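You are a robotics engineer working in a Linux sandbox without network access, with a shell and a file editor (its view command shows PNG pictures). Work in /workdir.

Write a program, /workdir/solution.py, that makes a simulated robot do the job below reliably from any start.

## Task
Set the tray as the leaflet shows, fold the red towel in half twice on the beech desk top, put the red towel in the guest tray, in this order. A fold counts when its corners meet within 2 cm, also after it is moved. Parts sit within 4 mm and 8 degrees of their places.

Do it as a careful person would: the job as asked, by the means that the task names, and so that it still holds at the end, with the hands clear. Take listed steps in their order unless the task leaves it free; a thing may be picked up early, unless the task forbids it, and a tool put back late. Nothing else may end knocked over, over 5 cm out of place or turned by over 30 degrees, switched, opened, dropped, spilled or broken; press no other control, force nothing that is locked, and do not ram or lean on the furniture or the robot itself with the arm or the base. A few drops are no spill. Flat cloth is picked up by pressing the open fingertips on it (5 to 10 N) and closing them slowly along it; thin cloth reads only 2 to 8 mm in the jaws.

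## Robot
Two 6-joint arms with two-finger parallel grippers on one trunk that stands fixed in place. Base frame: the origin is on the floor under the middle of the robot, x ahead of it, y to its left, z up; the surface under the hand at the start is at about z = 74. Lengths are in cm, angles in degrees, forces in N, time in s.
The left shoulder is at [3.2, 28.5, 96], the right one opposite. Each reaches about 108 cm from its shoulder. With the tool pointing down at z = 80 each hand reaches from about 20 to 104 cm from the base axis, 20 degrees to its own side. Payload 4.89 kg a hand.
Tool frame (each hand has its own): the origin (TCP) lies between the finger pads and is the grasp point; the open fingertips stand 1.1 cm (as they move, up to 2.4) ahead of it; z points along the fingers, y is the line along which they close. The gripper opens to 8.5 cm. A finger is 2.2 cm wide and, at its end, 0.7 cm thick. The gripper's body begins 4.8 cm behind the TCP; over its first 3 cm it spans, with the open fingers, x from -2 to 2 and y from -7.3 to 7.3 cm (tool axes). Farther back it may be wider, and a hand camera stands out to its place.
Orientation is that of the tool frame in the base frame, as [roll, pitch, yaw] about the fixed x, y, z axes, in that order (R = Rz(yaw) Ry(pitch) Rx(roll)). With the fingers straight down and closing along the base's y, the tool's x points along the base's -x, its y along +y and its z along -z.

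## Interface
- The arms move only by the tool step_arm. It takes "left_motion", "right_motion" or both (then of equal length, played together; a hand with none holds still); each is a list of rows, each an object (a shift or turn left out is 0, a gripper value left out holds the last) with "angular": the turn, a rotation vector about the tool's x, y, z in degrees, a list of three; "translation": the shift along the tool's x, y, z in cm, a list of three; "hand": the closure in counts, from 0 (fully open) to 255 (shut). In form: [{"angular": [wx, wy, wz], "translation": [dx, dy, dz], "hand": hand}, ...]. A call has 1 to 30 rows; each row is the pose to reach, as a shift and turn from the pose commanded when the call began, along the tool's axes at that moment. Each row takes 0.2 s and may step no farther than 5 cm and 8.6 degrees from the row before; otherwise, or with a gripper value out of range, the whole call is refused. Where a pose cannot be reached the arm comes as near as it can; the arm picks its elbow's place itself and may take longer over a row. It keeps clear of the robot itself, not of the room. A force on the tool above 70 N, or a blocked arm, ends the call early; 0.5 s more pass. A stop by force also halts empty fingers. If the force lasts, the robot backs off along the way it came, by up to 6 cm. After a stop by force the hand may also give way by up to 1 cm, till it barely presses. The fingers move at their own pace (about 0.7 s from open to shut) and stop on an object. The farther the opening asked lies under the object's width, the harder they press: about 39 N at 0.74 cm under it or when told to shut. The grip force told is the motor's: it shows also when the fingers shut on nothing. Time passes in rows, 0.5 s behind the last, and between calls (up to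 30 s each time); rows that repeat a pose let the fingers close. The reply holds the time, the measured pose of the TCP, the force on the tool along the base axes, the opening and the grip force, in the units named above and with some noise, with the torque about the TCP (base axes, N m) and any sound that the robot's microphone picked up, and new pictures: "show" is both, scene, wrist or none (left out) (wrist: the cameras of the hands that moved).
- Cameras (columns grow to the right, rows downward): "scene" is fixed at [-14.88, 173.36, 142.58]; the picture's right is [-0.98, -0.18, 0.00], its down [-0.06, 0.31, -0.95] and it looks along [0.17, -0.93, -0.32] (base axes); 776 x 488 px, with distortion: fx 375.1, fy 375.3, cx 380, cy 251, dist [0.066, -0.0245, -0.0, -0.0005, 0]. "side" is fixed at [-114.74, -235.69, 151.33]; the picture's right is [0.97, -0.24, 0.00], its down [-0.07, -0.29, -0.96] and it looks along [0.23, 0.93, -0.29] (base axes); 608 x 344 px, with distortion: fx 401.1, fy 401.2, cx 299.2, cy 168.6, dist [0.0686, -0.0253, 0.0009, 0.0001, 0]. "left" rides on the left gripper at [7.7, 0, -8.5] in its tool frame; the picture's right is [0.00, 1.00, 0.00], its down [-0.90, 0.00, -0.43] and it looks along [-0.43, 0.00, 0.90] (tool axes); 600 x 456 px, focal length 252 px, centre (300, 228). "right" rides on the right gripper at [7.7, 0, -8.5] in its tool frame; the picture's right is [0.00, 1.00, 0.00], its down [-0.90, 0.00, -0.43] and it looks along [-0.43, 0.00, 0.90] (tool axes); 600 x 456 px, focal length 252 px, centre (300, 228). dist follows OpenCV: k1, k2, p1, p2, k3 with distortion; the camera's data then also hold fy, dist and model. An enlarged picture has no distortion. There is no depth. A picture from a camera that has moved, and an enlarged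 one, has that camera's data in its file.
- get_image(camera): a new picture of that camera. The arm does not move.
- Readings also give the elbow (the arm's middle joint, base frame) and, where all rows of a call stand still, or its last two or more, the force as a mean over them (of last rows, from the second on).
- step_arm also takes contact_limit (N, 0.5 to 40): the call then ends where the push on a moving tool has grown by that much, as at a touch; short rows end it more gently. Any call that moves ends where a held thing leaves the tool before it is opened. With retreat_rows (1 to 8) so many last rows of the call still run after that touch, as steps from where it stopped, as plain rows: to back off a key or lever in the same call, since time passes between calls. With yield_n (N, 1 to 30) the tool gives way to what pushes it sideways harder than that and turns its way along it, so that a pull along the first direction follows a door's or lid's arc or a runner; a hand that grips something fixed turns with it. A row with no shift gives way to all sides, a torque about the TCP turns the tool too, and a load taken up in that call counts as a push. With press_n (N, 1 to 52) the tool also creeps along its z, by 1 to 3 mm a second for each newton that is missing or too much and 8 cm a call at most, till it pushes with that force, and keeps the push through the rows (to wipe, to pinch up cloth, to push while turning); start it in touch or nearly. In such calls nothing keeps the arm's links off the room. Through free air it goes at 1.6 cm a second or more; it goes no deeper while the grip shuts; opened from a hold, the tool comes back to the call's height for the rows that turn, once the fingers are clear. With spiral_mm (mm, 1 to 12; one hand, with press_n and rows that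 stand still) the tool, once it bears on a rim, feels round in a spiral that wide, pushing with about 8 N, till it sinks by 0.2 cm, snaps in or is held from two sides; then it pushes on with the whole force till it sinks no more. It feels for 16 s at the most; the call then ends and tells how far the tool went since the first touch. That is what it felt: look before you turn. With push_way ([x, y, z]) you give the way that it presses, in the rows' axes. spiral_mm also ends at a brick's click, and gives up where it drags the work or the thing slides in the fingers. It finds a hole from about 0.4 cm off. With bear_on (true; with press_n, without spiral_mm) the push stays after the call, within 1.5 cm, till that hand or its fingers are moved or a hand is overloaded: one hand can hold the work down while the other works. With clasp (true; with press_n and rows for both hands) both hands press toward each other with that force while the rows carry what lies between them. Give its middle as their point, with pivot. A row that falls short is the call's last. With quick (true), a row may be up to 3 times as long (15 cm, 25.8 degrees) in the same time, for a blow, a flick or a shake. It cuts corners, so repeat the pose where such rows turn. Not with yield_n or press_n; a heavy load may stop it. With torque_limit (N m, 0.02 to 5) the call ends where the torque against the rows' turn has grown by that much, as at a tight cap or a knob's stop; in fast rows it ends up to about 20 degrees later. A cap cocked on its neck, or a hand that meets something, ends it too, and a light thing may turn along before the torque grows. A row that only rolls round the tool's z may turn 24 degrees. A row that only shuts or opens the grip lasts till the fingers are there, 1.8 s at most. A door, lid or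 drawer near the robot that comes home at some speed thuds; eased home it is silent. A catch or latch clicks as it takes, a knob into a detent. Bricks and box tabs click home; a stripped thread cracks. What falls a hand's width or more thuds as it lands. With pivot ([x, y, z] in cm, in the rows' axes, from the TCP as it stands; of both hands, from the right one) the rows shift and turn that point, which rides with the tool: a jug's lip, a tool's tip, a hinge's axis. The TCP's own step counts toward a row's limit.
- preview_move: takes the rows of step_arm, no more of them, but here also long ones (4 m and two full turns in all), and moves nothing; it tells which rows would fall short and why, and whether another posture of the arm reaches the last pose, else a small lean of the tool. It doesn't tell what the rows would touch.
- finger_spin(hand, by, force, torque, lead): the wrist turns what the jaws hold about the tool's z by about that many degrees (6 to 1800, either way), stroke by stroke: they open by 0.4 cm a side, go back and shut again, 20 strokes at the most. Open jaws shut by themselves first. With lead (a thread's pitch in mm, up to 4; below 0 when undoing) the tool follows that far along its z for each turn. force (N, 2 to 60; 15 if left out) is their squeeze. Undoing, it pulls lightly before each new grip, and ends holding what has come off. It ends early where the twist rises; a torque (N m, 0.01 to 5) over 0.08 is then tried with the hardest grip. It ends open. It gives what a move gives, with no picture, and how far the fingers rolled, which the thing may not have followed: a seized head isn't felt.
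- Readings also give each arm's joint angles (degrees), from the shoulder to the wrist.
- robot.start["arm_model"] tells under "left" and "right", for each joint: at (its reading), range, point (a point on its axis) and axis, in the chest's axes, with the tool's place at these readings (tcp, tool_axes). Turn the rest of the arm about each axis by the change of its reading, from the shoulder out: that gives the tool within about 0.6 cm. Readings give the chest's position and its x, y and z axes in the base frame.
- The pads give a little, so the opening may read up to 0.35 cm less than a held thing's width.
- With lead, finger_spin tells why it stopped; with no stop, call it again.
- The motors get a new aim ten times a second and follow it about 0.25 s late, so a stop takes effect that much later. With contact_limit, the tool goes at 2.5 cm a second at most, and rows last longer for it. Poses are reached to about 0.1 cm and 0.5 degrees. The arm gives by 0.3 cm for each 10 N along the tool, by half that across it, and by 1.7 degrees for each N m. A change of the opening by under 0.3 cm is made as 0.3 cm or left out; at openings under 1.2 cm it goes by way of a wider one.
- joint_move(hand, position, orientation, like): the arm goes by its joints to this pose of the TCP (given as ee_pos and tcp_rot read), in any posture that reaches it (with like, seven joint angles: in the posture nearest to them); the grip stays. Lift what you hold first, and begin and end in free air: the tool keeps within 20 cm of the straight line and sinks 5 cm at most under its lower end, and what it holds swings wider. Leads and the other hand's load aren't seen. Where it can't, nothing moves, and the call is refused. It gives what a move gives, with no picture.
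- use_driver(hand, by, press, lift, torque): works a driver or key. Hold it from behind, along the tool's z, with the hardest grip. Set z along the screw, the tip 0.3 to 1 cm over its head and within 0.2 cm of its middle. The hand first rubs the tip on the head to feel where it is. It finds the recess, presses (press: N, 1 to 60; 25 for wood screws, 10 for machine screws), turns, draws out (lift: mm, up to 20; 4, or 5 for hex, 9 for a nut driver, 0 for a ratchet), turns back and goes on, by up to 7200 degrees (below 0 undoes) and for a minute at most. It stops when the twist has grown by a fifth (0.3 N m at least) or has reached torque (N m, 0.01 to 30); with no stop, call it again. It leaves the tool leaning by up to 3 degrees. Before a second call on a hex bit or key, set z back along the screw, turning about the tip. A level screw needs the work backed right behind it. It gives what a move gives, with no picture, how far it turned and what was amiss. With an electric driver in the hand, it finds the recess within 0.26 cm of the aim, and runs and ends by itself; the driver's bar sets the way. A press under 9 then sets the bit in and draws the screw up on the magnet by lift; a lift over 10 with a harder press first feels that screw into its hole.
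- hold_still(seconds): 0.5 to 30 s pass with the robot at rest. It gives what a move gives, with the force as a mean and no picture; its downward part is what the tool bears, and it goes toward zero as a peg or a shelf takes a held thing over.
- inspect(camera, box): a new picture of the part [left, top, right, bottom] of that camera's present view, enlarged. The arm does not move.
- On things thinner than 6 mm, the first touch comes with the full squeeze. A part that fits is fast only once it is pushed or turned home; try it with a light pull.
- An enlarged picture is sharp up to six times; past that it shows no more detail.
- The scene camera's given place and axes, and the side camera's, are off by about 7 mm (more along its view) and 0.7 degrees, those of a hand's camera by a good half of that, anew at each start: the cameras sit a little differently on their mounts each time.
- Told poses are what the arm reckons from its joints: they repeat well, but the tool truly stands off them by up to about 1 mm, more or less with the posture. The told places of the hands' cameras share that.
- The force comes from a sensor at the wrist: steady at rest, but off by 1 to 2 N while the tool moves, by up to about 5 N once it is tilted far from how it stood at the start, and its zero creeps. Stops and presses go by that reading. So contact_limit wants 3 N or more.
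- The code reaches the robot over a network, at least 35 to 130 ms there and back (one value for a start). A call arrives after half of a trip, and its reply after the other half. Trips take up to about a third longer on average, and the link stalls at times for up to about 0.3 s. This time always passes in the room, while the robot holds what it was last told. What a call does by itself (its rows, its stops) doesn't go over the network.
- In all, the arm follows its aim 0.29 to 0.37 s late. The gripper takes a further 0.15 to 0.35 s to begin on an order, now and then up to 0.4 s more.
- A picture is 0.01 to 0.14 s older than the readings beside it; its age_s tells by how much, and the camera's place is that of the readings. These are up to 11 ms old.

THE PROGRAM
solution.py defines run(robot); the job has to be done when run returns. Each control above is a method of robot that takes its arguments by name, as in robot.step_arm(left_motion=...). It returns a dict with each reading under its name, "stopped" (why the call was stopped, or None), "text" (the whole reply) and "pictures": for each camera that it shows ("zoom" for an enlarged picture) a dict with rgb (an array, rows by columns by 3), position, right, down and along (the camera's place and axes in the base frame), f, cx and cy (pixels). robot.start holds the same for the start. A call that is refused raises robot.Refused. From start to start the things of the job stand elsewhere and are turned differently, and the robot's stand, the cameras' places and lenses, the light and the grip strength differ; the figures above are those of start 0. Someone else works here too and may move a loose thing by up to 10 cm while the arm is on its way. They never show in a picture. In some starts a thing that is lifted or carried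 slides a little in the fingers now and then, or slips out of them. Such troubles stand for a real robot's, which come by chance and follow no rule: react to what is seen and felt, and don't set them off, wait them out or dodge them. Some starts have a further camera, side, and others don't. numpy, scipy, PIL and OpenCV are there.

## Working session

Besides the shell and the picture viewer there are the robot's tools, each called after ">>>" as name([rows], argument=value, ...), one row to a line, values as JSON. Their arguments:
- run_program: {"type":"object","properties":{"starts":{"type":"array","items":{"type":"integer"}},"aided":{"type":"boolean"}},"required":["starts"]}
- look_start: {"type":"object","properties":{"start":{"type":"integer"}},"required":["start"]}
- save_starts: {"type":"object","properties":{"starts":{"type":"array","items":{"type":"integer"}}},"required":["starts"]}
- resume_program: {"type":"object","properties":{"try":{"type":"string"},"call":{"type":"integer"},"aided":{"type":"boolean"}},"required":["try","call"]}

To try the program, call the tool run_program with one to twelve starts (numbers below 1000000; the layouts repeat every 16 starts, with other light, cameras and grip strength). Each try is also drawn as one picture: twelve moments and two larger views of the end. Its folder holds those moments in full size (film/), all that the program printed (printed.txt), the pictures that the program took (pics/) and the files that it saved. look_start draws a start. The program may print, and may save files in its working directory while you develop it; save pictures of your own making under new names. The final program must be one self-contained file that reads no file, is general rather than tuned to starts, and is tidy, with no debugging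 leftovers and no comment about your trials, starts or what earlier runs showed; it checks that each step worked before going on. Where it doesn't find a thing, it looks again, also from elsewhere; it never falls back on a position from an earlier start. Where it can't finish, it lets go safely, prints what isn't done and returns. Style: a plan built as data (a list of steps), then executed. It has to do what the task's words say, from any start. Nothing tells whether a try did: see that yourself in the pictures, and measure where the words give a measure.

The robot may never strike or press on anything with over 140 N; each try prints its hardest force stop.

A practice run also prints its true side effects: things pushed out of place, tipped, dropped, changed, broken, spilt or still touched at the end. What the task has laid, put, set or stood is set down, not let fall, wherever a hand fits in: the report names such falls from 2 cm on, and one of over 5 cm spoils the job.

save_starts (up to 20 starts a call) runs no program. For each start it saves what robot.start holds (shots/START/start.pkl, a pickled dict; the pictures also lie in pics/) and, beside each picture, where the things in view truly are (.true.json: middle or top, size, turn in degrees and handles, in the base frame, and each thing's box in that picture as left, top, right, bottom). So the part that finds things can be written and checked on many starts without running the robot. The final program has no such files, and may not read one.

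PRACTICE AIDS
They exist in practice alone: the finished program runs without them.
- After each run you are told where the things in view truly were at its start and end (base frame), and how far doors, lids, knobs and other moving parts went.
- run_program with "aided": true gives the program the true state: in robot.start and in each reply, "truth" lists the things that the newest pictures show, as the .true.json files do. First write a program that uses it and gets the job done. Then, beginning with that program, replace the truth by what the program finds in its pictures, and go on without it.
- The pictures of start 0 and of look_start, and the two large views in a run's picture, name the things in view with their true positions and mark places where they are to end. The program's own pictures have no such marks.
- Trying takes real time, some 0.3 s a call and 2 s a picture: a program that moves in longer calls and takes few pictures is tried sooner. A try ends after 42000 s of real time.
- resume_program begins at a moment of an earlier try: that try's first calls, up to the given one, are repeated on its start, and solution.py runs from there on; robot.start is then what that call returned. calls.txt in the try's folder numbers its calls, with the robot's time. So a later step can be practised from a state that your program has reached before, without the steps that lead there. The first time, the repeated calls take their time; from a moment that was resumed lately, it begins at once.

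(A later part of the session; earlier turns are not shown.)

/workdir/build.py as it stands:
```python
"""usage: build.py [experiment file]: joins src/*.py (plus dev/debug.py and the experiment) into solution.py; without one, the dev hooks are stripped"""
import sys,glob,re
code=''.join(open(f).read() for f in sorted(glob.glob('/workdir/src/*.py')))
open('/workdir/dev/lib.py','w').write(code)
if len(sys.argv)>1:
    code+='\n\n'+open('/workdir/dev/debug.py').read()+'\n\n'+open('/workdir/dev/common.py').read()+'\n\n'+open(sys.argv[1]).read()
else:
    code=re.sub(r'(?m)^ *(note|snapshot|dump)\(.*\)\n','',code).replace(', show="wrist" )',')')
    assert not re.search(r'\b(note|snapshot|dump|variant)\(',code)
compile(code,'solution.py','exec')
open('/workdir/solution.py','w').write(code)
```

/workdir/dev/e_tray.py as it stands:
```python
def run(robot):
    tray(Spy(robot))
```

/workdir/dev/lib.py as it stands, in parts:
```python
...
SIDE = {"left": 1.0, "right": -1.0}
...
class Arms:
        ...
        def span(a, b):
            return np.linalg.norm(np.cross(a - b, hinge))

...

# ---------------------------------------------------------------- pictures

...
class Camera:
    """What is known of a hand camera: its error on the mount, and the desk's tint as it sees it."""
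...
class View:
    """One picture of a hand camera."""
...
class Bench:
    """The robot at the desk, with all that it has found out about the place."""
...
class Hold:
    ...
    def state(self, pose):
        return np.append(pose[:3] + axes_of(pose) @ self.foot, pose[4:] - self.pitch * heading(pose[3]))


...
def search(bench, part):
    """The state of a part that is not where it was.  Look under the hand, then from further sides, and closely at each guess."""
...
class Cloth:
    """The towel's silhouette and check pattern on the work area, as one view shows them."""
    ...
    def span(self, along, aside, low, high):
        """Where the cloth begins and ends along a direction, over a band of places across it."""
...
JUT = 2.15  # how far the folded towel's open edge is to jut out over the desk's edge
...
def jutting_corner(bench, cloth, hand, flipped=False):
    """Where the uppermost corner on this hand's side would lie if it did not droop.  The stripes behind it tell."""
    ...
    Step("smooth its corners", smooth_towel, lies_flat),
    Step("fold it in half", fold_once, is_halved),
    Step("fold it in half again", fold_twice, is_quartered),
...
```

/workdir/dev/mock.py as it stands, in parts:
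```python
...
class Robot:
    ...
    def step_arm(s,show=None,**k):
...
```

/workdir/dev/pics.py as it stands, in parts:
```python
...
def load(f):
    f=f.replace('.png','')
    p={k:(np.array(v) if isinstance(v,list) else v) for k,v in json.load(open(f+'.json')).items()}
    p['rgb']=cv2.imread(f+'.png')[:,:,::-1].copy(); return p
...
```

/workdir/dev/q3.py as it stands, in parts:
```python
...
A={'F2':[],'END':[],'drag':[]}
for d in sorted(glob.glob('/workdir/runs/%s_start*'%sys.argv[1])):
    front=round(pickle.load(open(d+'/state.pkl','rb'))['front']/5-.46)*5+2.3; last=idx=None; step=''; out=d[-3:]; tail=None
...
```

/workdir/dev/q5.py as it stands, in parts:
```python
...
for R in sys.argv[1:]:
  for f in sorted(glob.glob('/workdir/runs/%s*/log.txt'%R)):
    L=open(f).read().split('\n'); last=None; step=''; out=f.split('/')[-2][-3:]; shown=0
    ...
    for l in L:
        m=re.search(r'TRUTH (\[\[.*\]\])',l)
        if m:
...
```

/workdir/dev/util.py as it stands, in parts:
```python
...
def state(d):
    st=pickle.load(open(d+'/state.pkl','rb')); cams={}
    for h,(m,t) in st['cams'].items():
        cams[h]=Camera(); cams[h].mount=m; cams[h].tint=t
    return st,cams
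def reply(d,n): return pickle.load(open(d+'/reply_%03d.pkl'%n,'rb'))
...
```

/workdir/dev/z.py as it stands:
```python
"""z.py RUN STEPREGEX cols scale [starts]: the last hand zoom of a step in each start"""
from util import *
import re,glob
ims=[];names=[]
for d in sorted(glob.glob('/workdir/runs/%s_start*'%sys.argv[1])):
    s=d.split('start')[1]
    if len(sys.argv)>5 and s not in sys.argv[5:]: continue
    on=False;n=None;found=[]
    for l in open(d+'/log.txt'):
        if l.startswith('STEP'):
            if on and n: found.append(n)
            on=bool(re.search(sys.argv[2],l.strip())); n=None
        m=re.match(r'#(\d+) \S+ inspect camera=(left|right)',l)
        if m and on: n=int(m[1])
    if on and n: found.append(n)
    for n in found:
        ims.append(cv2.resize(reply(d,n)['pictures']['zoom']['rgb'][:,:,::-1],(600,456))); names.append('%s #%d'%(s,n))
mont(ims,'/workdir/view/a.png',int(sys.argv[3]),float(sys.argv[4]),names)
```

View /workdir/view/b.png

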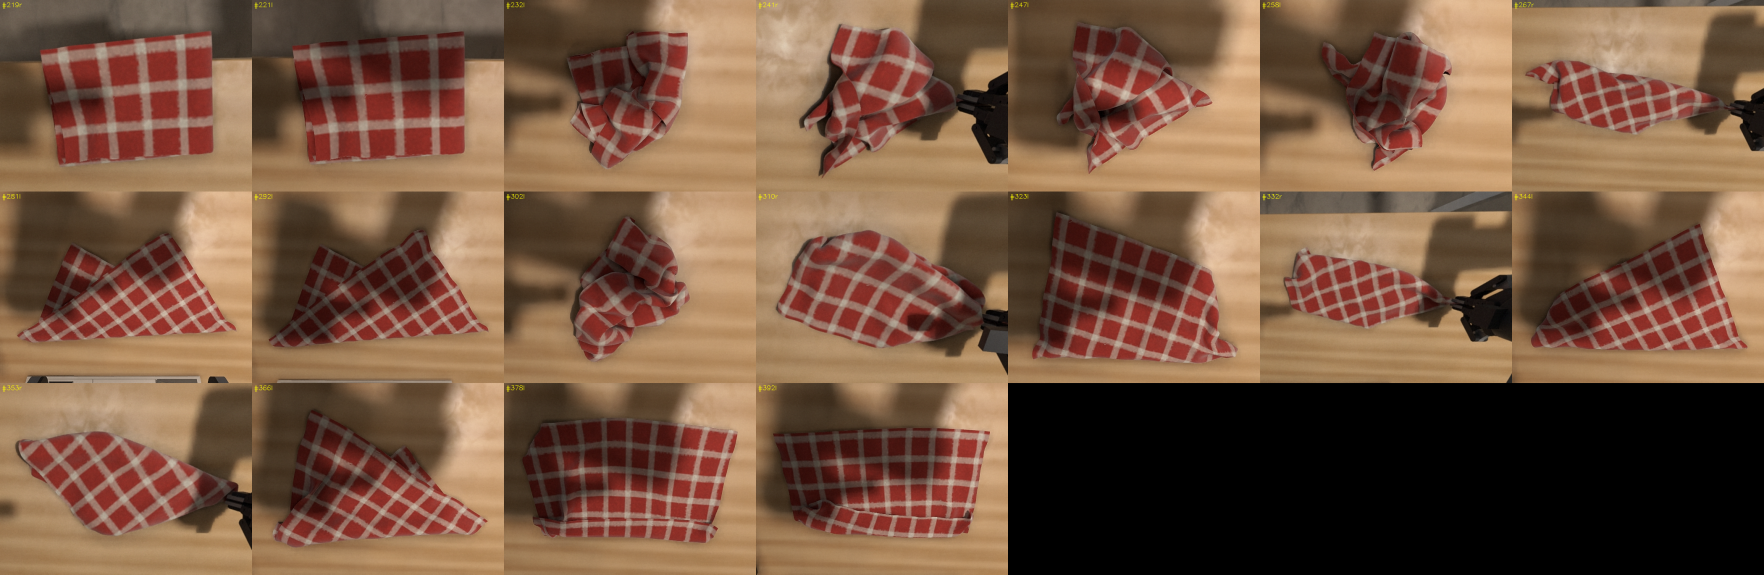

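```bash
cd /workdir
cat dev/util.py; python build.py >/dev/null; cat > dev/q6.py <<'E'
"""crease against stripes after fold 1"""
from util import *
import re,glob,ast
import lib
lib.note=lambda *a:None
for R in sys.argv[1:]:
  for d in sorted(glob.glob('/workdir/runs/%s_start*'%R)):
    st=pickle.load(open(d+'/state.pkl','rb'))
    b=lib.Bench.__new__(lib.Bench); b.desk=st['desk']; b.front=st['front']; b.places={s:st['places'][s.name] for s in lib.PARTS+lib.RINGS}
    cam=lib.Camera(); cam.mount,cam.tint=st['cams']['left']
    step='';n=None
    for l in open(d+'/log.txt'):
        m=re.search(r'TRUTH (\[\[.*\]\])',l)
        if m: last=np.array(ast.literal_eval(m.group(1)))
        if l.startswith('STEP'):
            step=l[5:].strip()
            if step=='fold it in half':
                c=last.mean(0); idx={('R' if last[j,1]<c[1] else 'L')+('b' if last[j,0]>c[0] else 't'):j for j in range(4)}
        m=re.match(r'#(\d+) \S+ step_arm.*show=wrist',l)
        if m: n=int(m[1])
        m=re.search(r'stripe (\S+)',l)
        if m: b.stripe=float(m[1])
        if 'folded?' in l and step=='fold it in half':
            step=''
            r=reply(d,n); c=lib.Cloth(b,lib.View(r['pictures']['left'],cam,8.5),0.4); out=d[-3:]
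            for h,s in (('left','L'),('right','R')):
                k=lib.jutting_corner(b,c,h); far=c.span(lib.AHEAD,lib.SIDE[h]*lib.LEFT,lib.SIDE[h]*k[1]-4.5,lib.SIDE[h]*k[1]-1.0)[1]
                t,bo=last[idx[s+'t']],last[idx[s+'b']]
                def out_len(p): return np.hypot(min(p[0]-b.front,0),min(p[2]-74.1,0))-max(p[0]-b.front,0)
                out+=' | %s top %.2f jut %.2f (true t %.1f b %.1f: %+.1f dy %+.1f)'%(s,far-k[0],b.front-k[0],out_len(t),out_len(bo),out_len(bo)-out_len(t),t[1]-bo[1])
            print(out)
E
cd dev; python q6.py 058 059 060
```

```text
import sys; sys.path[:0]=['/workdir/dev','/workdir']
from lib import *
import glob,pickle,time,os,re
from mont import mont
np.set_printoptions(precision=2,suppress=True,linewidth=200)
def truth(r): return {(x['name']+('_top' if 'top' in x else '')):x for x in (r.get('truth') or [])}
def state(d):
    st=pickle.load(open(d+'/state.pkl','rb')); cams={}
    for h,(m,t) in st['cams'].items():
        cams[h]=Camera(); cams[h].mount=m; cams[h].tint=t
    return st,cams
def reply(d,n): return pickle.load(open(d+'/reply_%03d.pkl'%n,'rb'))
def view(d,n,h='right',cams=None,key=None):
    r=reply(d,n); cams=cams or state(d)[1]; p=r['pictures'][key or h]
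    v=View(p,cams[h],r.get(h+'_opening',8.5)); v.bgr=p['rgb'][:,:,::-1].copy(); v.reply=r; return v
def dots(im,px,col=(0,255,0),k=1,r=1):
    for p in np.reshape(px,(-1,2)): cv2.circle(im,tuple(((p+.5)*k).astype(int).tolist()),r,col,-1)
def lastn(d,key):
    return [int(f[-7:-4]) for f in sorted(glob.glob(d+'/reply_*.pkl')) if key in pickle.load(open(f,'rb'))['pictures']]
def rect(v,x0=55,x1=98,y0=-22,y1=32,k=16,z=74.2,tr=None):
    g=plane(np.arange(x1,x0,-1/k),np.arange(y1,y0,-1/k),z); im=sample(v.bgr,v.project(g))
    for x in range(60,x1,5): cv2.putText(im,str(x),(0,int((x1-x)*k)+4),0,0.35,(255,255,255),1)
    for y in range(-50,y1,5): cv2.putText(im,'|%d'%y,(int((y1-y)*k)-1,im.shape[0]-3),0,0.35,(255,255,255),1)
    t=truth(v.reply).get('red towel')
    if t:
        for i,c in enumerate(t['own_corners']):
            p=(int((y1-c[1])*k),int((x1-c[0])*k)); cv2.circle(im,p,3,(0,255,0),-1); cv2.putText(im,str(i+1),(p[0]+4,p[1]-4-8*(i%2)),0,0.4,(0,255,0),1)
    return im
import lib
lib.note=print; lib.snapshot=lambda *a:0
class B:
    rings=Bench.rings
    def __init__(s,d):
        st,s.cameras=state(d); s.desk=st['desk']; s.wood=st['wood']; s.front=st.get('front',57.3); s.places={x:st['places'][x.name] for x in PARTS+RINGS}
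def mark(im,p,x1=98,y1=32,k=16,col=(255,255,0),d=None):
    q=lambda p:(int((y1-p[1])*k),int((x1-p[0])*k)); cv2.circle(im,q(p),4,col,1)
    if d is not None: cv2.line(im,q(p),q(p[:2]+3*d),col,1)
112 | L top 13.19 jut 2.69 (true t 2.7 b 3.0: +0.3 dy -0.1) | R top 13.56 jut 2.81 (true t 2.5 b 3.0: +0.5 dy +0.0)
113 | L top 13.43 jut 2.43 (true t 2.3 b 2.6: +0.3 dy -0.2) | R top 13.55 jut 2.55 (true t 2.4 b 2.6: +0.2 dy -0.6)
114 | L top 13.30 jut 2.55 (true t 2.6 b 2.6: -0.0 dy -0.3) | R top 13.68 jut 2.43 (true t 2.3 b 2.0: -0.3 dy +0.1)
115 | L top 13.47 jut 2.97 (true t 2.6 b 2.7: +0.1 dy +0.3) | R top 13.66 jut 2.41 (true t 2.2 b 2.1: -0.2 dy +0.1)
116 | L top 13.38 jut 2.38 (true t 2.5 b 2.5: +0.1 dy -0.3) | R top 13.56 jut 2.31 (true t 2.4 b 2.5: +0.1 dy -0.1)
117 | L top 13.30 jut 2.30 (true t 2.4 b 2.6: +0.2 dy -0.2) | R top 13.66 jut 2.41 (true t 2.2 b 2.4: +0.2 dy -0.1)
118 | L top 13.50 jut 1.75 (true t 1.8 b 2.1: +0.3 dy -1.0) | R top 12.42 jut 2.42 (true t 2.0 b 3.7: +1.8 dy -0.3)
119 | L top 13.38 jut 3.63 (true t 3.1 b 3.4: +0.3 dy -0.1) | R top 13.53 jut 2.53 (true t 2.5 b 2.5: -0.0 dy +0.1)
120 | L top 13.53 jut 2.78 (true t 2.3 b 2.5: +0.1 dy -0.3) | R top 13.62 jut 2.62 (true t 2.5 b 2.2: -0.3 dy -0.1)
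121 | L top 13.35 jut 2.35 (true t 2.6 b 2.4: -0.1 dy -0.5) | R top 13.42 jut 2.42 (true t 2.2 b 2.5: +0.3 dy +0.5)
122 | L top 13.62 jut 2.62 (true t 2.3 b 2.5: +0.2 dy -0.3) | R top 13.54 jut 2.54 (true t 2.4 b 2.8: +0.4 dy +0.1)
123 | L top 13.30 jut 3.55 (true t 3.4 b 3.8: +0.4 dy +0.1) | R top 13.26 jut 2.26 (true t 2.2 b 2.5: +0.3 dy +0.1)
124 | L top 13.37 jut 1.87 (true t 1.5 b 2.1: +0.5 dy +0.2) | R top 13.22 jut 2.72 (true t 2.7 b 2.8: +0.1 dy +0.3)
125 | L top 13.09 jut 2.84 (true t 2.3 b 3.0: +0.7 dy -0.3) | R top 12.71 jut 2.96 (true t 2.7 b 3.3: +0.5 dy +0.3)
125 | L top 13.43 jut 2.18 (true t 2.0 b 2.1: +0.1 dy -0.3) | R top 13.53 jut 2.78 (true t 2.6 b 2.5: -0.1 dy -0.3)
126 | L top 13.58 jut 2.58 (true t 2.4 b 2.7: +0.3 dy -0.5) | R top 13.06 jut 2.06 (true t 1.4 b 2.6: +1.2 dy +0.2)
127 | L top 13.58 jut 2.83 (true t 2.6 b 2.5: -0.1 dy -0.5) | R top 13.38 jut 2.76 (true t 2.6 b 2.4: -0.2 dy -0.1)
127 | L top 13.03 jut 2.78 (true t 2.5 b 2.5: +0.0 dy -0.5) | R top 11.65 jut 2.65 (true t 2.0 b 5.3: +3.4 dy -0.8)
128 | L top 13.08 jut 2.33 (true t 2.4 b 3.0: +0.6 dy -0.2) | R top 13.41 jut 2.66 (true t 2.6 b 2.8: +0.2 dy +0.4)
128 | L top 13.32 jut 2.57 (true t 2.3 b 2.7: +0.4 dy -0.3) | R top 13.47 jut 2.72 (true t 2.6 b 2.6: +0.0 dy +0.1)
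129 | L top 13.79 jut 3.04 (true t 2.7 b 2.6: -0.0 dy -0.4) | R top 13.65 jut 2.90 (true t 2.8 b 2.7: -0.1 dy +0.3)
130 | L top 13.53 jut 2.78 (true t 3.1 b 3.0: -0.1 dy -0.1) | R top 13.76 jut 2.76 (true t 2.9 b 2.3: -0.6 dy +0.5)
130 | L top 13.36 jut 1.61 (true t 1.5 b 1.9: +0.3 dy -0.5) | R top 13.44 jut 2.44 (true t 2.6 b 2.7: +0.1 dy +0.0)
131 | L top 13.60 jut 2.85 (true t 2.4 b 2.6: +0.3 dy -0.1) | R top 13.40 jut 2.90 (true t 2.5 b 2.9: +0.4 dy +0.6)
132 | L top 13.30 jut 2.55 (true t 2.4 b 2.7: +0.4 dy +0.2) | R top 13.42 jut 2.92 (true t 2.6 b 2.8: +0.3 dy +0.2)
133 | L top 13.20 jut 2.45 (true t 2.5 b 2.9: +0.4 dy -0.4) | R top 13.61 jut 2.86 (true t 2.9 b 2.7: -0.2 dy -0.1)
134 | L top 13.43 jut 2.93 (true t 2.7 b 3.0: +0.2 dy -0.1) | R top 13.69 jut 2.94 (true t 3.0 b 2.8: -0.2 dy +0.3)
135 | L top 13.25 jut 2.00 (true t 1.6 b 2.1: +0.6 dy -0.1) | R top 13.55 jut 2.30 (true t 2.4 b 2.4: +0.1 dy +0.1)
136 | L top 13.40 jut 1.77 (true t 1.6 b 1.6: -0.1 dy +0.3) | R top 13.50 jut 2.50 (true t 2.6 b 2.6: -0.0 dy +0.0)
137 | L top 13.70 jut 2.20 (true t 2.1 b 2.3: +0.1 dy +0.1) | R top 13.43 jut 2.18 (true t 2.0 b 2.1: +0.1 dy -0.2)
137 | L top 13.39 jut 2.14 (true t 2.0 b 2.4: +0.3 dy +0.4) | R top 13.50 jut 2.25 (true t 1.6 b 2.1: +0.5 dy +0.2)
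138 | L top 13.59 jut 2.59 (true t 2.6 b 2.6: -0.1 dy -0.3) | R top 13.57 jut 2.57 (true t 2.4 b 2.5: +0.1 dy -0.3)
139 | L top 13.22 jut 2.22 (true t 2.0 b 2.8: +0.8 dy -0.6) | R top 12.94 jut 1.19 (true t 0.9 b 1.8: +0.9 dy +0.0)
139 | L top 12.17 jut 2.17 (true t 1.9 b 4.7: +2.9 dy +0.8) | R top 12.20 jut 1.95 (true t 1.8 b 3.5: +1.8 dy +1.1)
140 | L top 12.97 jut 0.97 (true t 0.6 b 1.7: +1.1 dy +0.4) | R top 12.97 jut 1.72 (true t 1.4 b 2.4: +1.1 dy +0.6)
140 | L top 13.32 jut 2.57 (true t 2.4 b 2.5: +0.1 dy -0.3) | R top 13.32 jut 1.57 (true t 1.5 b 1.6: +0.2 dy +0.1)
141 | L top 13.56 jut 2.56 (true t 2.4 b 2.2: -0.1 dy -0.5) | R top 13.72 jut 2.47 (true t 2.2 b 1.9: -0.3 dy -0.3)
141 | L top 13.58 jut 2.08 (true t 1.9 b 0.2: -1.6 dy +1.1) | R top 12.41 jut 1.91 (true t 1.5 b 3.7: +2.1 dy -0.5)
141 | L top 12.77 jut 1.77 (true t 1.5 b 2.7: +1.2 dy -0.2) | R top 12.91 jut 1.29 (true t 1.2 b 0.1: -1.1 dy -2.3)
141 | L top 12.65 jut 1.15 (true t 1.0 b 2.5: +1.6 dy +0.0) | R top 13.17 jut 1.42 (true t 1.5 b -1.8: -3.2 dy -3.4)
142 | L top 13.48 jut 2.48 (true t 2.4 b 2.4: +0.1 dy +0.2) | R top 13.25 jut 1.75 (true t 1.7 b 1.8: +0.2 dy +0.3)
143 | L top 13.65 jut 2.65 (true t 2.6 b 2.5: -0.1 dy -0.2) | R top 13.67 jut 2.92 (true t 3.0 b 2.6: -0.4 dy +0.4)
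143 | L top 13.31 jut 2.06 (true t 2.0 b 2.2: +0.3 dy +0.0) | R top 13.58 jut 2.33 (true t 2.1 b 2.5: +0.3 dy +0.1)
143 | L top 13.45 jut 1.95 (true t 0.6 b 2.2: +1.6 dy -2.3) | R top 13.23 jut 1.98 (true t 2.0 b 2.3: +0.3 dy +0.5)
144 | L top 13.61 jut 2.61 (true t 1.9 b 2.4: +0.6 dy -0.2) | R top 13.51 jut 2.76 (true t 2.5 b 2.4: -0.1 dy +0.3)
144 | L top 13.31 jut 2.56 (true t 2.5 b 2.9: +0.3 dy +0.1) | R top 13.15 jut 2.40 (true t 2.4 b 2.8: +0.4 dy +0.4)
145 | L top 13.47 jut 2.72 (true t 2.6 b 2.8: +0.2 dy -0.2) | R top 13.76 jut 2.76 (true t 2.7 b 2.2: -0.5 dy +0.5)
146 | L top 13.61 jut 2.11 (true t 2.0 b 2.2: +0.2 dy -0.1) | R top 13.61 jut 2.36 (true t 2.3 b 2.4: +0.1 dy -0.2)
146 | L top 13.47 jut 1.97 (true t 1.8 b 2.0: +0.2 dy +0.0) | R top 13.63 jut 2.13 (true t 2.0 b 2.1: +0.1 dy +0.2)
146 | L top 13.51 jut 2.89 (true t 2.6 b 2.6: +0.0 dy -0.1) | R top 13.88 jut 2.38 (true t 2.2 b 2.0: -0.2 dy -0.1)
147 | L top 13.63 jut 2.63 (true t 2.1 b 2.4: +0.2 dy -0.4) | R top 13.36 jut 2.36 (true t 2.0 b 2.5: +0.5 dy +0.0)
147 | L top 12.66 jut 1.79 (true t 1.2 b 2.2: +1.0 dy -0.3) | R top 13.52 jut 2.02 (true t 1.9 b 1.8: -0.1 dy +0.3)
```

```bash
cd /workdir; python dev/q1.py 060_start143 v | sed -n 9,30p; cd dev; python z.py 060 "half again" 6 0.5
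```

```text
  #122 Lb(+23.1,+25.2,+0.0) t-b(-19.1,+0.2,+16.2) Rb(+22.4,-14.1,+0.1) t-b(-18.7,+0.4,+16.4)
  #123 Lb(-3.5,+30.1,+3.1) t-b(-1.4,-0.3,+27.6) Rb(-2.8,-9.3,+3.0) t-b(-2.3,+0.0,+27.5)
  #124 Lb(-1.4,+30.5,+0.0) t-b(+24.5,-0.6,+3.1) Rb(-1.8,-9.3,-0.2) t-b(+24.4,-0.1,+3.6)
  #125 Lb(-1.4,+30.5,+0.0) t-b(+12.4,-0.7,+11.2) Rb(-1.9,-9.3,-0.3) t-b(+12.7,+0.0,+11.3) | tails [26.7 26.7] [([0.69, 0.37]), ([0.3 , 0.13])]
  #126 Lb(-2.8,+30.2,+3.1) t-b(-2.1,-0.4,+27.6) Rb(-3.9,-9.2,+2.8) t-b(-1.2,-0.1,+27.7)
  #127 Lb(-2.0,+30.6,-0.4) t-b(+24.4,-0.8,+3.5) Rb(-2.3,-9.2,-0.9) t-b(+24.1,-0.2,+4.3)
  #128 Lb(-2.0,+30.6,-0.5) t-b(+13.1,-0.8,+11.6) Rb(-2.3,-9.2,-1.0) t-b(+13.2,-0.1,+12.0) | tails [26. 26.] [([0.03, 0.37]), ([-0.39, 0.38])]
  #129 Lb(-2.6,+30.5,-0.7) t-b(+0.8,-0.3,+2.9) Rb(-2.6,-9.2,-0.7) t-b(+0.5,+0.3,+3.1)
  #130 Lb(-2.4,+30.5,-0.8) t-b(+0.9,-0.9,+4.0) Rb(-2.6,-9.2,-0.7) t-b(+1.1,+0.5,+3.9)
  #131 Lb(-2.3,+30.5,-1.1) t-b(-0.3,-0.2,+0.6) Rb(-2.4,-9.2,-1.1) t-b(-0.6,+0.4,+0.6) | 0.495 [66.5 10.9] [13.4 39.3] -0.3 [13.5 13.1 40. 39.3] even 0.65 | variant 1 0 | corners [([59.6, 30.5]), ([59.34, -8.75])]
  #136 Lb(-2.6,+30.4,+0.6) t-b(-0.1,-0.2,+0.2) Rb(-2.4,-9.2,-1.1) t-b(-0.6,+0.4,+0.6)
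  #137 Lb(-2.6,+30.5,+0.5) t-b(-0.1,-0.2,+0.1) Rb(-2.4,-9.2,-1.1) t-b(-0.6,+0.4,+0.6)
  #138 Lb(-2.5,+30.4,+0.7) t-b(-0.2,-0.2,+0.2) Rb(-2.4,-9.2,-1.1) t-b(-0.6,+0.4,+0.6)
  #140 Lb(-2.5,+30.4,+1.0) t-b(-0.2,-0.2,+0.2) Rb(-2.4,-9.2,-1.1) t-b(-0.6,+0.4,+0.6) | clamped [0.24] | scooped 0.4
  #145 Lb(-1.9,+11.1,+15.7) t-b(-0.4,-0.1,-0.4) Rb(-2.2,-9.0,-1.0) t-b(-0.7,+0.4,+0.6)
  #146 ALL 4.0 @(-2.3,-9.0,-1.0) Rt(-0.6,+0.3,+0.7) Lt(-0.1,+1.1,+3.8) Lb(+0.2,+0.3,+3.7)
  #148 ALL 3.8 @(-2.3,-9.0,-1.0) Rt(-0.6,+0.2,+0.5) Lt(-0.4,+1.1,+3.6) Lb(-0.1,+0.2,+3.6)
  #149 ALL 4.2 @(-2.2,-9.0,-1.0) Rt(-0.6,+0.3,+0.5) Lt(-0.4,+1.1,+3.9) Lb(+0.2,-0.7,+4.1)
  #150 ALL 2.2 @(-2.2,-9.0,-1.0) Rt(-0.6,+0.2,+0.5) Lt(-1.7,+1.2,+0.7) Lb(-1.6,-0.5,+0.4) | 0.247 [65.8 -0.1] [14.1 18.7] -6.3 [13.6 14.5 19.2 18.8] even 0.60 | variant 1 0 | FORCED | SETBACK the towel does not lie as it should | 0.250 [65.9 0. ] [14.4 18.9] -6.3 [13.7 14.7 19.2 19. ] even 0.61 | flat? share 0.25 [14.4 18.9]
  spread the towel out
  z0 Lt 0.0 Lb 0.4 Rt 0.0 Rb 0.0
  #230 Lb(+24.9,+25.4,+0.4) t-b(-27.2,+0.1,-1.2) Rb(+25.0,-13.5,+0.0) t-b(-27.5,-0.5,-0.6)
```

View /workdir/view/a.png

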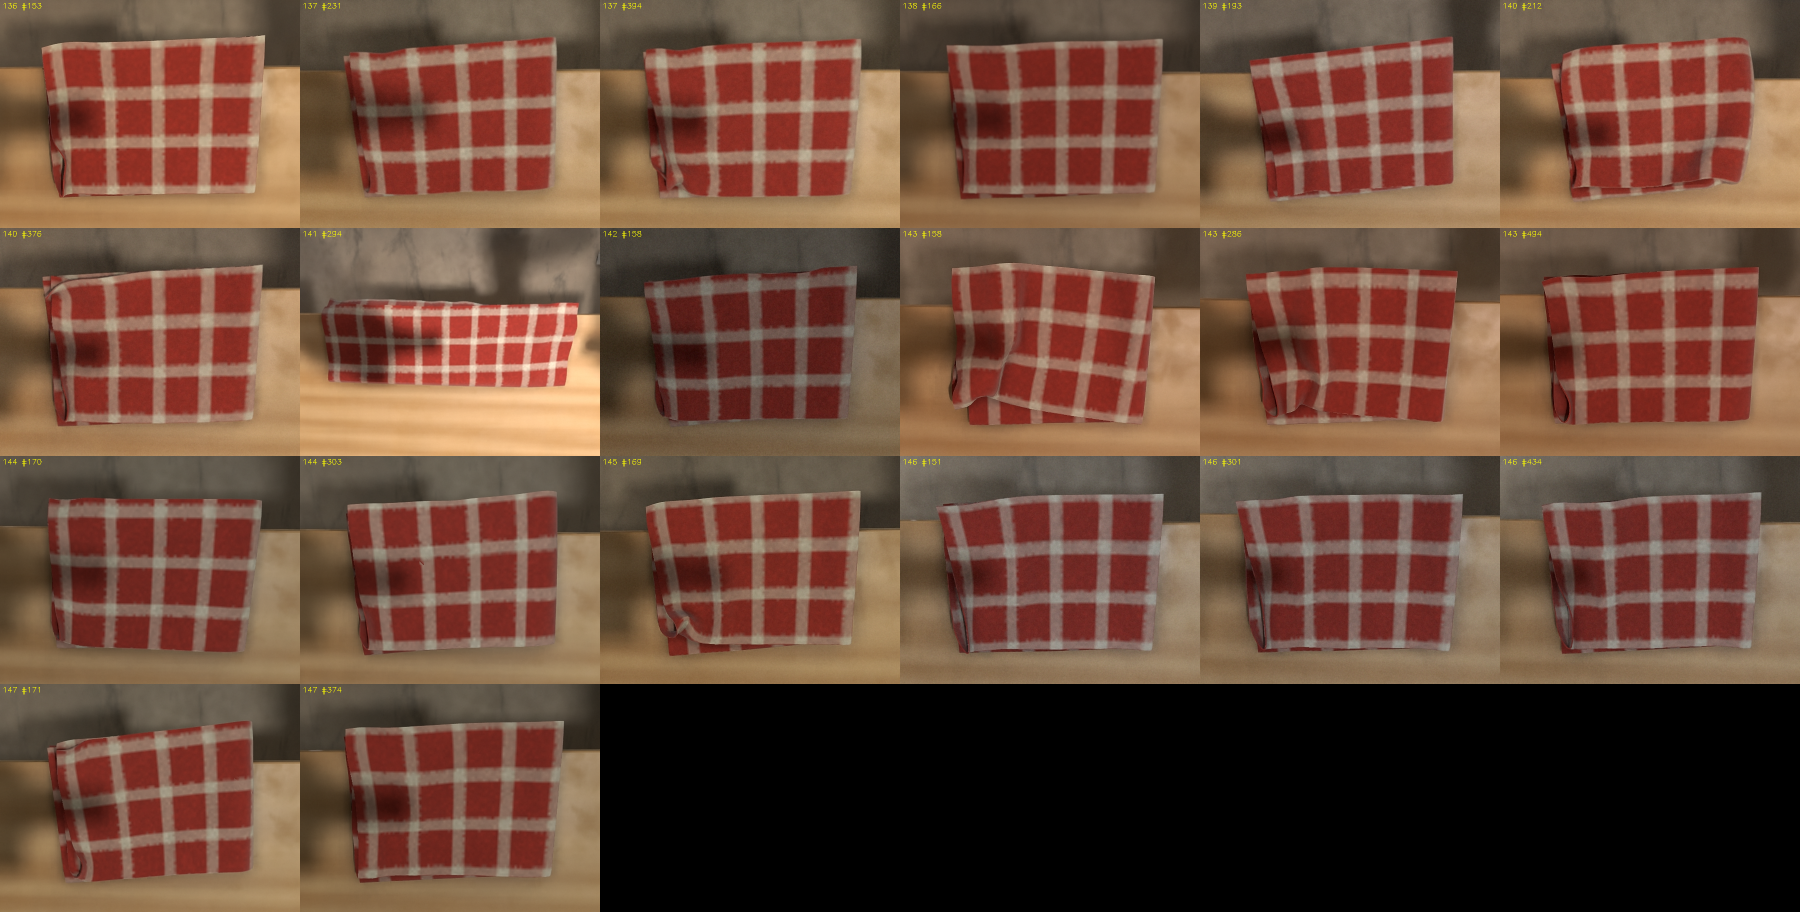

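```bash
cd /workdir; mkdir -p dev/old/src_ctx12; cp src/*.py dev/old/src_ctx12/; cat src/e_tray.py
```

```text
# ---------------------------------------------------------------- setting the tray

@dataclass(frozen=True)
class Seat:
    """One step of the leaflet: a part, what it goes into, and how high it then stands in that."""

    part: Round
    base: Round
    rise: float
    yaw: float = 0.0


@dataclass
class Hold:
    """How a part sits in the right hand: its foot in the tool frame, and the pitch that stands it upright."""

    foot: np.ndarray
    pitch: float

    def pose(self, xy, z, yaw):
        pose = pose_at(xy, z, yaw, self.pitch * heading(yaw))
        pose[:3] -= axes_of(pose) @ self.foot
        return pose

    def state(self, pose):
        return np.append(pose[:3] + axes_of(pose) @ self.foot, pose[4:] - self.pitch * heading(pose[3]))


OVER_PARTS = CUP.height + 1.6
BESIDE_SEAT = np.array([-1.5, 7.5, 0.0])
SQUEEZE = 0.8  # how far under a part's width the jaws are told to close


def grasp_pose(part, foot, yaw, pitch):
    return tip_pose(foot, foot[2] + part.tips, part.width, yaw, pitch * heading(yaw))


def choose_grasp(bench, seat):
    """A yaw that keeps the fingers clear of the other parts, and the least pitch that reaches both ends."""
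    part, foot = seat.part, bench.places[seat.part]
    target = bench.places[seat.base] + seat.rise * UP

    def room(yaw):
        jaws, least = across(heading(yaw)), 2.0
        for other in PARTS:
            offset, top = bench.places[other][:2] - foot[:2], bench.places[other][2] + other.height - foot[2]
            for half_span, half_width, low in ((part.width / 2 + 2.5, 1.2, part.tips - 0.5), (6.3, 2.0, part.tips + 3.0)):
                if other is not part and top > low:
                    nearest = jaws * np.clip(offset @ jaws, -half_span, half_span)
                    least = min(least, gap(offset, nearest) - half_width - other.face[1])
        return least - 0.004 * abs(yaw - seat.yaw)

    for pitch in (0.0, 5.0, 10.0, 15.0, 20.0, 25.0):
        def reaches(place, yaw, lift):
            return bench.arms.spare_reach("right", shifted(grasp_pose(part, place, yaw, pitch), z=lift)) > 1.5

        yaws = [yaw for yaw in np.arange(-90.0, 91.0, 10.0) if reaches(foot, yaw, OVER_PARTS - part.tips)]
        roomy = yaws and room(max(yaws, key=room)) > 0.3 - pitch / 25
        if roomy and reaches(target, seat.yaw, 7.0) and reaches(target + BESIDE_SEAT, 0.0, 7.0):
            return max(yaws, key=room), pitch
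    raise Trouble(f"the {part.name} or its place is out of reach")


def sight(bench, shape, view, within):
    """The shape's foot as a close view shows it, at most so far from where it was; None if it is not there."""
    was = bench.places[shape]
    others = [place for other, place in bench.places.items() if other.colour == shape.colour and gap(place, was) > 4.0]
    guess, score = spot(shape, [view], was[2], near=was, within=within, taken=others)
    fits = [measure(shape, view, upright(foot), 0.7) for foot in ([was, guess] if score > 0.2 else [was])]
    state, share = max(fits, key=lambda fit: fit[1])
    note('   sight', shape.name, state[:3].round(2), 'was', was.round(2), 'share %.2f score %.2f' % (share, score))
    return state[:3] if share > 0.38 else None


def ground(bench, xy):
    """The height of what a part stands on at this place: the tray's floor or the desk."""
    offset = xy[:2] - bench.rings()
    return bench.desk + TRAY_FLOOR * (-30.3 < offset[0] < 6.0 and abs(offset[1]) < 10.0)


def search(bench, part):
    """The state of a part that is not where it was.  Look under the hand, then from further sides, and closely at each guess."""
    others = [bench.places[other] for other in PARTS if other is not part and other.colour == part.colour]
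    part = replace(part, colour=part.colour.replace("grey", "light grey"))  # it may lie on the dark grey tray
    for xy, yaw in ((bench.arms.pose("right")[:2], 0.0), ((78.0, -25.0), 0.0), ((74.0, -4.0), 20.0), ((70.0, -45.0), -20.0)):
        guess, score = spot(part, [bench.view_from("right", xy, 30.0, yaw)], bench.desk, taken=others)
        note('   search', part.name, guess.round(2), 'score %.2f' % score)
        if score > 0.25:
            views = [bench.view_from("right", guess[:2] + (3.0, aside), 19.0) for aside in (-8.0, 8.0)]
            state, score = how_it_lies(part, views, np.append(guess[:2], ground(bench, guess)))
            note('   lies', state.round(2), 'score %.2f' % score)
            if score > 0.8:
                return state
    raise Trouble(f"the {part.name} is not to be found")


def check_hold(bench, part):
    if not bench.arms.holds_part("right"):
        raise Trouble(f"the {part.name} is not in the jaws")


def let_down(bench):
    """Lower the right hand till what it holds bears on something, and open the jaws."""
    arms = bench.arms
    arms.move({"right": [shifted(arms.pose("right"), z=bench.desk - arms.pose("right")[2])]}, step=0.3, contact_limit=3.5)
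    arms.grip(["right"], arms.opening("right") + 0.4, arms.opening("right") + 1.8)


def tip_up(bench, part, state):
    """Take a part that has tipped over across its axis, and set it down on free desk top with the hand pitched.

    That stands it up from its side, or lays it on its side from its head.  Where the hand camera would
    be in the way of this, the part is only turned round.
    """
    arms, belt, width = bench.arms, posed(part.belt * UP, state), 2 * part.face[1]
    xy, shoulder = bench.bare_spot((bench.front + 15.0, -3.0), part), arms.links["right"]["shoulder"][:2]
    outward, facing = bearing(belt[:2] - shoulder), bearing(xy - shoulder) + 140.0
    twist = wrap(bearing(state[3:]) - outward)
    yaw = outward + (twist if abs(twist) < (100.0 if belt[0] > bench.front + 22.0 else 165.0) else wrap(twist + 180.0))
    ahead, tilt = heading(yaw), state[3:] @ heading(yaw)
    grasp = arms.reaching("right", belt[:2] + 0.55 * ahead, max(belt[2] - 1.2, ground(bench, belt) + 0.15), yaw, width, 22.0 * ahead)
    above = bench.within_reach("right", shifted(grasp, z=OVER_PARTS))
    bench.go("right", bench.raised("right", 16.0), above, shifted(grasp, z=5.5), opening=min(width + 3.0, OPEN))
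    arms.move({"right": [grasp]}, contact_limit=6.0)
    arms.grip(["right"], width + 0.5, width - SQUEEZE)
    check_hold(bench, part)
    pitch, grasp = np.clip(tilt, 0.0, 57.0 + grasp[4:] @ ahead), arms.pose("right")
    turn = Rotation.from_euler("z", facing - yaw, degrees=True).as_matrix() @ swing(-pitch * ahead)
    goal = resting(part, xy, bench.desk, (tilt - pitch) * heading(facing))
    down = pose_of(goal[:3] + turn @ (grasp[:3] - state[:3]), turn @ axes_of(grasp), facing)
    note('   tip_up', grasp.round(1), down.round(1))
    transit = [above, pose_at(down, above[2], yaw)] if gap(grasp, down) > 6.0 else [shifted(grasp, z=3.0)]
    bench.go("right", *transit, pose_at(down, down[2] + 3.5, facing), shifted(down, z=2.5), shifted(down, z=1.0), step=3.0)
    let_down(bench)
    back = shifted(arms.pose("right"), -4.0 * axes_of(down)[:2, 2], 4.0)
    bench.go("right", back, shifted(back, z=12.0), pose_at(down, bench.desk + 24.0), step=3.0)


def find_again(bench, part):
    """Find a part that is not where it was, and stand it up if it has tipped over."""
    for _ in range(5):
        if bench.arms.holds_part("right"):
            let_down(bench)
        bench.go("right", bench.raised("right", 17.0), opening=OPEN)
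        state = search(bench, part)
        bench.places[part] = state[:3]
        if not np.any(state[3:]):
            return
        tip_up(bench, part, state)
    raise Trouble(f"the {part.name} does not stay upright")


def pick(bench, seat):
    """Take the part, and return how it is held."""
    arms, part = bench.arms, seat.part
    for _ in range(4):
        aim, (yaw, pitch) = bench.places[part], choose_grasp(bench, seat)
        above = shifted(grasp_pose(part, aim, yaw, pitch), z=OVER_PARTS - part.tips)
        transit = shifted(above, z=max(0.0, min(arms.pose("right")[2], bench.desk + 16.0) - above[2]))
        bench.go("right", bench.within_reach("right", transit), above, opening=OPEN, show="wrist")
        foot = sight(bench, part, bench.shown("right"), 11.0)
        if foot is None:
            raise Trouble(f"the {part.name} is not where it was")
        bench.places[part] = foot
        if gap(foot, aim) < 1.0:
            break
    above = shifted(above, foot - aim)
    bench.go("right", above, opening=min(part.width + 3.0, OPEN))
    if arms.move({"right": [grasp_pose(part, foot, yaw, pitch)]}, contact_limit=6.0, show="wrist"):
        raise Trouble(f"the fingers met something on the way down to the {part.name}")
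    state, share = measure(part, bench.shown("right"), upright(foot), 0.6)
    note('   between', (state[:3] - foot).round(2), 'share %.2f' % share)
    if share < 0.25:
        raise Trouble(f"the {part.name} is not between the fingers")
    if gap(state, foot) > 0.25:
        foot = bench.places[part] = state[:3]
        bench.go("right", grasp_pose(part, foot, yaw, pitch))
    arms.grip(["right"], part.width + 0.5, part.width - SQUEEZE)
    check_hold(bench, part)
    pose = arms.measured("right")
    return Hold(axes_of(pose).T @ (foot - pose[:3]) * [1.0, 0.0, 1.0], pitch)


def carry_height(bench, part, start, end):
    """The lowest height of the part's foot that clears the tray's rim and all parts near the way."""
    height, way = bench.desk + 3.2, end[:2] - start[:2]
    for other in PARTS:
        place = bench.places[other]
        nearest = start[:2] + way * np.clip((place[:2] - start[:2]) @ way / max(way @ way, 1e-6), 0.0, 1.0)
        distance = gap(place, nearest)
        if other is not part and distance < 10.5:
            height = max(height, place[2] + other.height + 1.3 - (0.0 if distance < 7.0 else part.tips))
    return height


def has_slid(bench, part, hold):
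    """See in the newest picture whether the part has slid or swung in the fingers; if so, update the hold."""
    check_hold(bench, part)
    pose, view = bench.arms.measured("right"), bench.shown("right")
    ahead, expected = heading(pose[3]), hold.state(pose)
    ways = np.array([[*ahead, 0.0, 0.0, 0.0], [0.0, 0.0, 1.0, 0.0, 0.0], [*(0.26 * part.tips * ahead), 0.0, *(15.0 * ahead)]])
    state, share = measure(part, view, expected, 0.2)
    loose, loose_share = measure(part, view, expected, 1.2, ways)
    note('   held', part.name, (state - expected).round(2), '%.2f' % share, (loose - expected).round(2), '%.2f' % loose_share)
    if loose_share > 1.3 * share + 0.05:
        state, share = loose, loose_share
    if share < 0.25 or np.linalg.norm((state - expected) * [1.0, 1.0, 0.6, 0.06, 0.06]) < 0.25:
        return False
    hold.foot = axes_of(pose).T @ (state[:3] - pose[:3]) * [1.0, 0.0, 1.0]
    hold.pitch = float((pose[4:] - state[3:]) @ ahead)
    return True


def sight_base(bench, seat, hold, height):
    """Hold the part beside its seat and see where that is.  The tray's other things move with it."""
    for lift in (0.0, 6.0, 12.0):
        was = bench.places[seat.base]
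        pose = bench.within_reach("right", hold.pose(was + BESIDE_SEAT, height + lift, 0.0), 0.5)
        bench.go("right", pose, step=3.0, show="wrist")
        has_slid(bench, seat.part, hold)
        foot = sight(bench, seat.base, bench.shown("right"), 2.0 + lift)
        if foot is not None:
            for shape in RINGS + tuple(bench.seated):
                bench.places[shape] = bench.places[shape] + (foot - was)
            return
    raise Trouble(f"the {seat.base.name} is not where it was")


def place(bench, seat, hold):
    """Carry the held part over and let it down into its seat."""
    arms, part, start = bench.arms, seat.part, bench.places[seat.part]
    rim = bench.places[seat.base][2] + seat.base.height
    height = carry_height(bench, part, start, bench.places[seat.base] + BESIDE_SEAT)
    bench.go("right", shifted(arms.pose("right"), z=height - start[2]), step=3.0)
    height = max(height, rim + 1.5)
    for attempt in range(3):
        sight_base(bench, seat, hold, height)
        target = bench.places[seat.base] + seat.rise * UP
        bench.go("right", *(hold.pose(target, z, seat.yaw) for z in (height, rim + 0.9)), step=2.5, show="wrist")
        if has_slid(bench, part, hold):
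            bench.go("right", hold.pose(target, rim + 0.9, seat.yaw), step=2.5)
        seated = hold.pose(target, target[2], seat.yaw)
        if not (target[2] + 1.0 < rim and arms.move({"right": [shifted(seated, z=0.8)]}, contact_limit=4.0)):
            arms.move({"right": [shifted(seated, z=-0.8)]}, step=0.25, contact_limit=3.5)
        check_hold(bench, part)
        note('   seat error', (arms.pose("right") - seated).round(2))
        if arms.pose("right")[2] < seated[2] + 0.3:
            break
        if attempt == 2:
            arms.rest(["right"], press_n=6.0, spiral_mm=4.0)
        else:
            bench.go("right", hold.pose(target, height, seat.yaw), step=2.5)
    bench.places[part] = hold.state(arms.pose("right"))[:3]
    release(bench, part)


def release(bench, part):
    bench.arms.grip(["right"], part.width + 0.4, part.width + 1.8)
    bench.go("right", shifted(bench.arms.pose("right"), z=part.height - part.tips + 2.5), step=2.5, show="wrist")


def put_back(bench, hold, foot):
    """Stand a held part on the desk again where it came from."""
    yaw, high = bench.arms.pose("right")[3], bench.desk + 12.0
    bench.go("right", bench.raised("right", 12.0 + hold.foot[2]), *(hold.pose(foot, z, yaw) for z in (high, foot[2] + 2.0)), step=3.0)
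    let_down(bench)


def is_seated(bench, seat, view):
    target = upright(bench.places[seat.base] + seat.rise * UP)
    state, share = measure(seat.part, view, target, 0.5)
    loose, loose_share = measure(seat.part, view, state, 0.2, np.diag([1.0, 1.0, 1.0, 10.0, 10.0])[2:])
    note('   seated?', seat.part.name, (state - target).round(2), '%.2f' % share, (loose - target).round(2), '%.2f' % loose_share)
    if share > 0.3:
        bench.places[seat.part] = state[:3]
    return share > 0.4 and gap(state, target) < 0.35 and np.linalg.norm(loose[3:]) < 6.0


def set_part(bench, seat):
    """Seat one part, and see that it sits."""
    part, hold, source, lost = seat.part, None, None, False
    for _ in range(7):
        try:
            if hold and bench.arms.holds_part("right"):
                put_back(bench, hold, source)
            hold = None
            if lost:
                find_again(bench, part)
            hold, source, lost = pick(bench, seat), bench.places[part], False
            place(bench, seat, hold)
            if is_seated(bench, seat, bench.shown("right")):
                bench.seated.append(part)
                return
        except Trouble as trouble:
            print("once more:", trouble)
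            lost = True
    raise Trouble(f"the {part.name} could not be seated")
```

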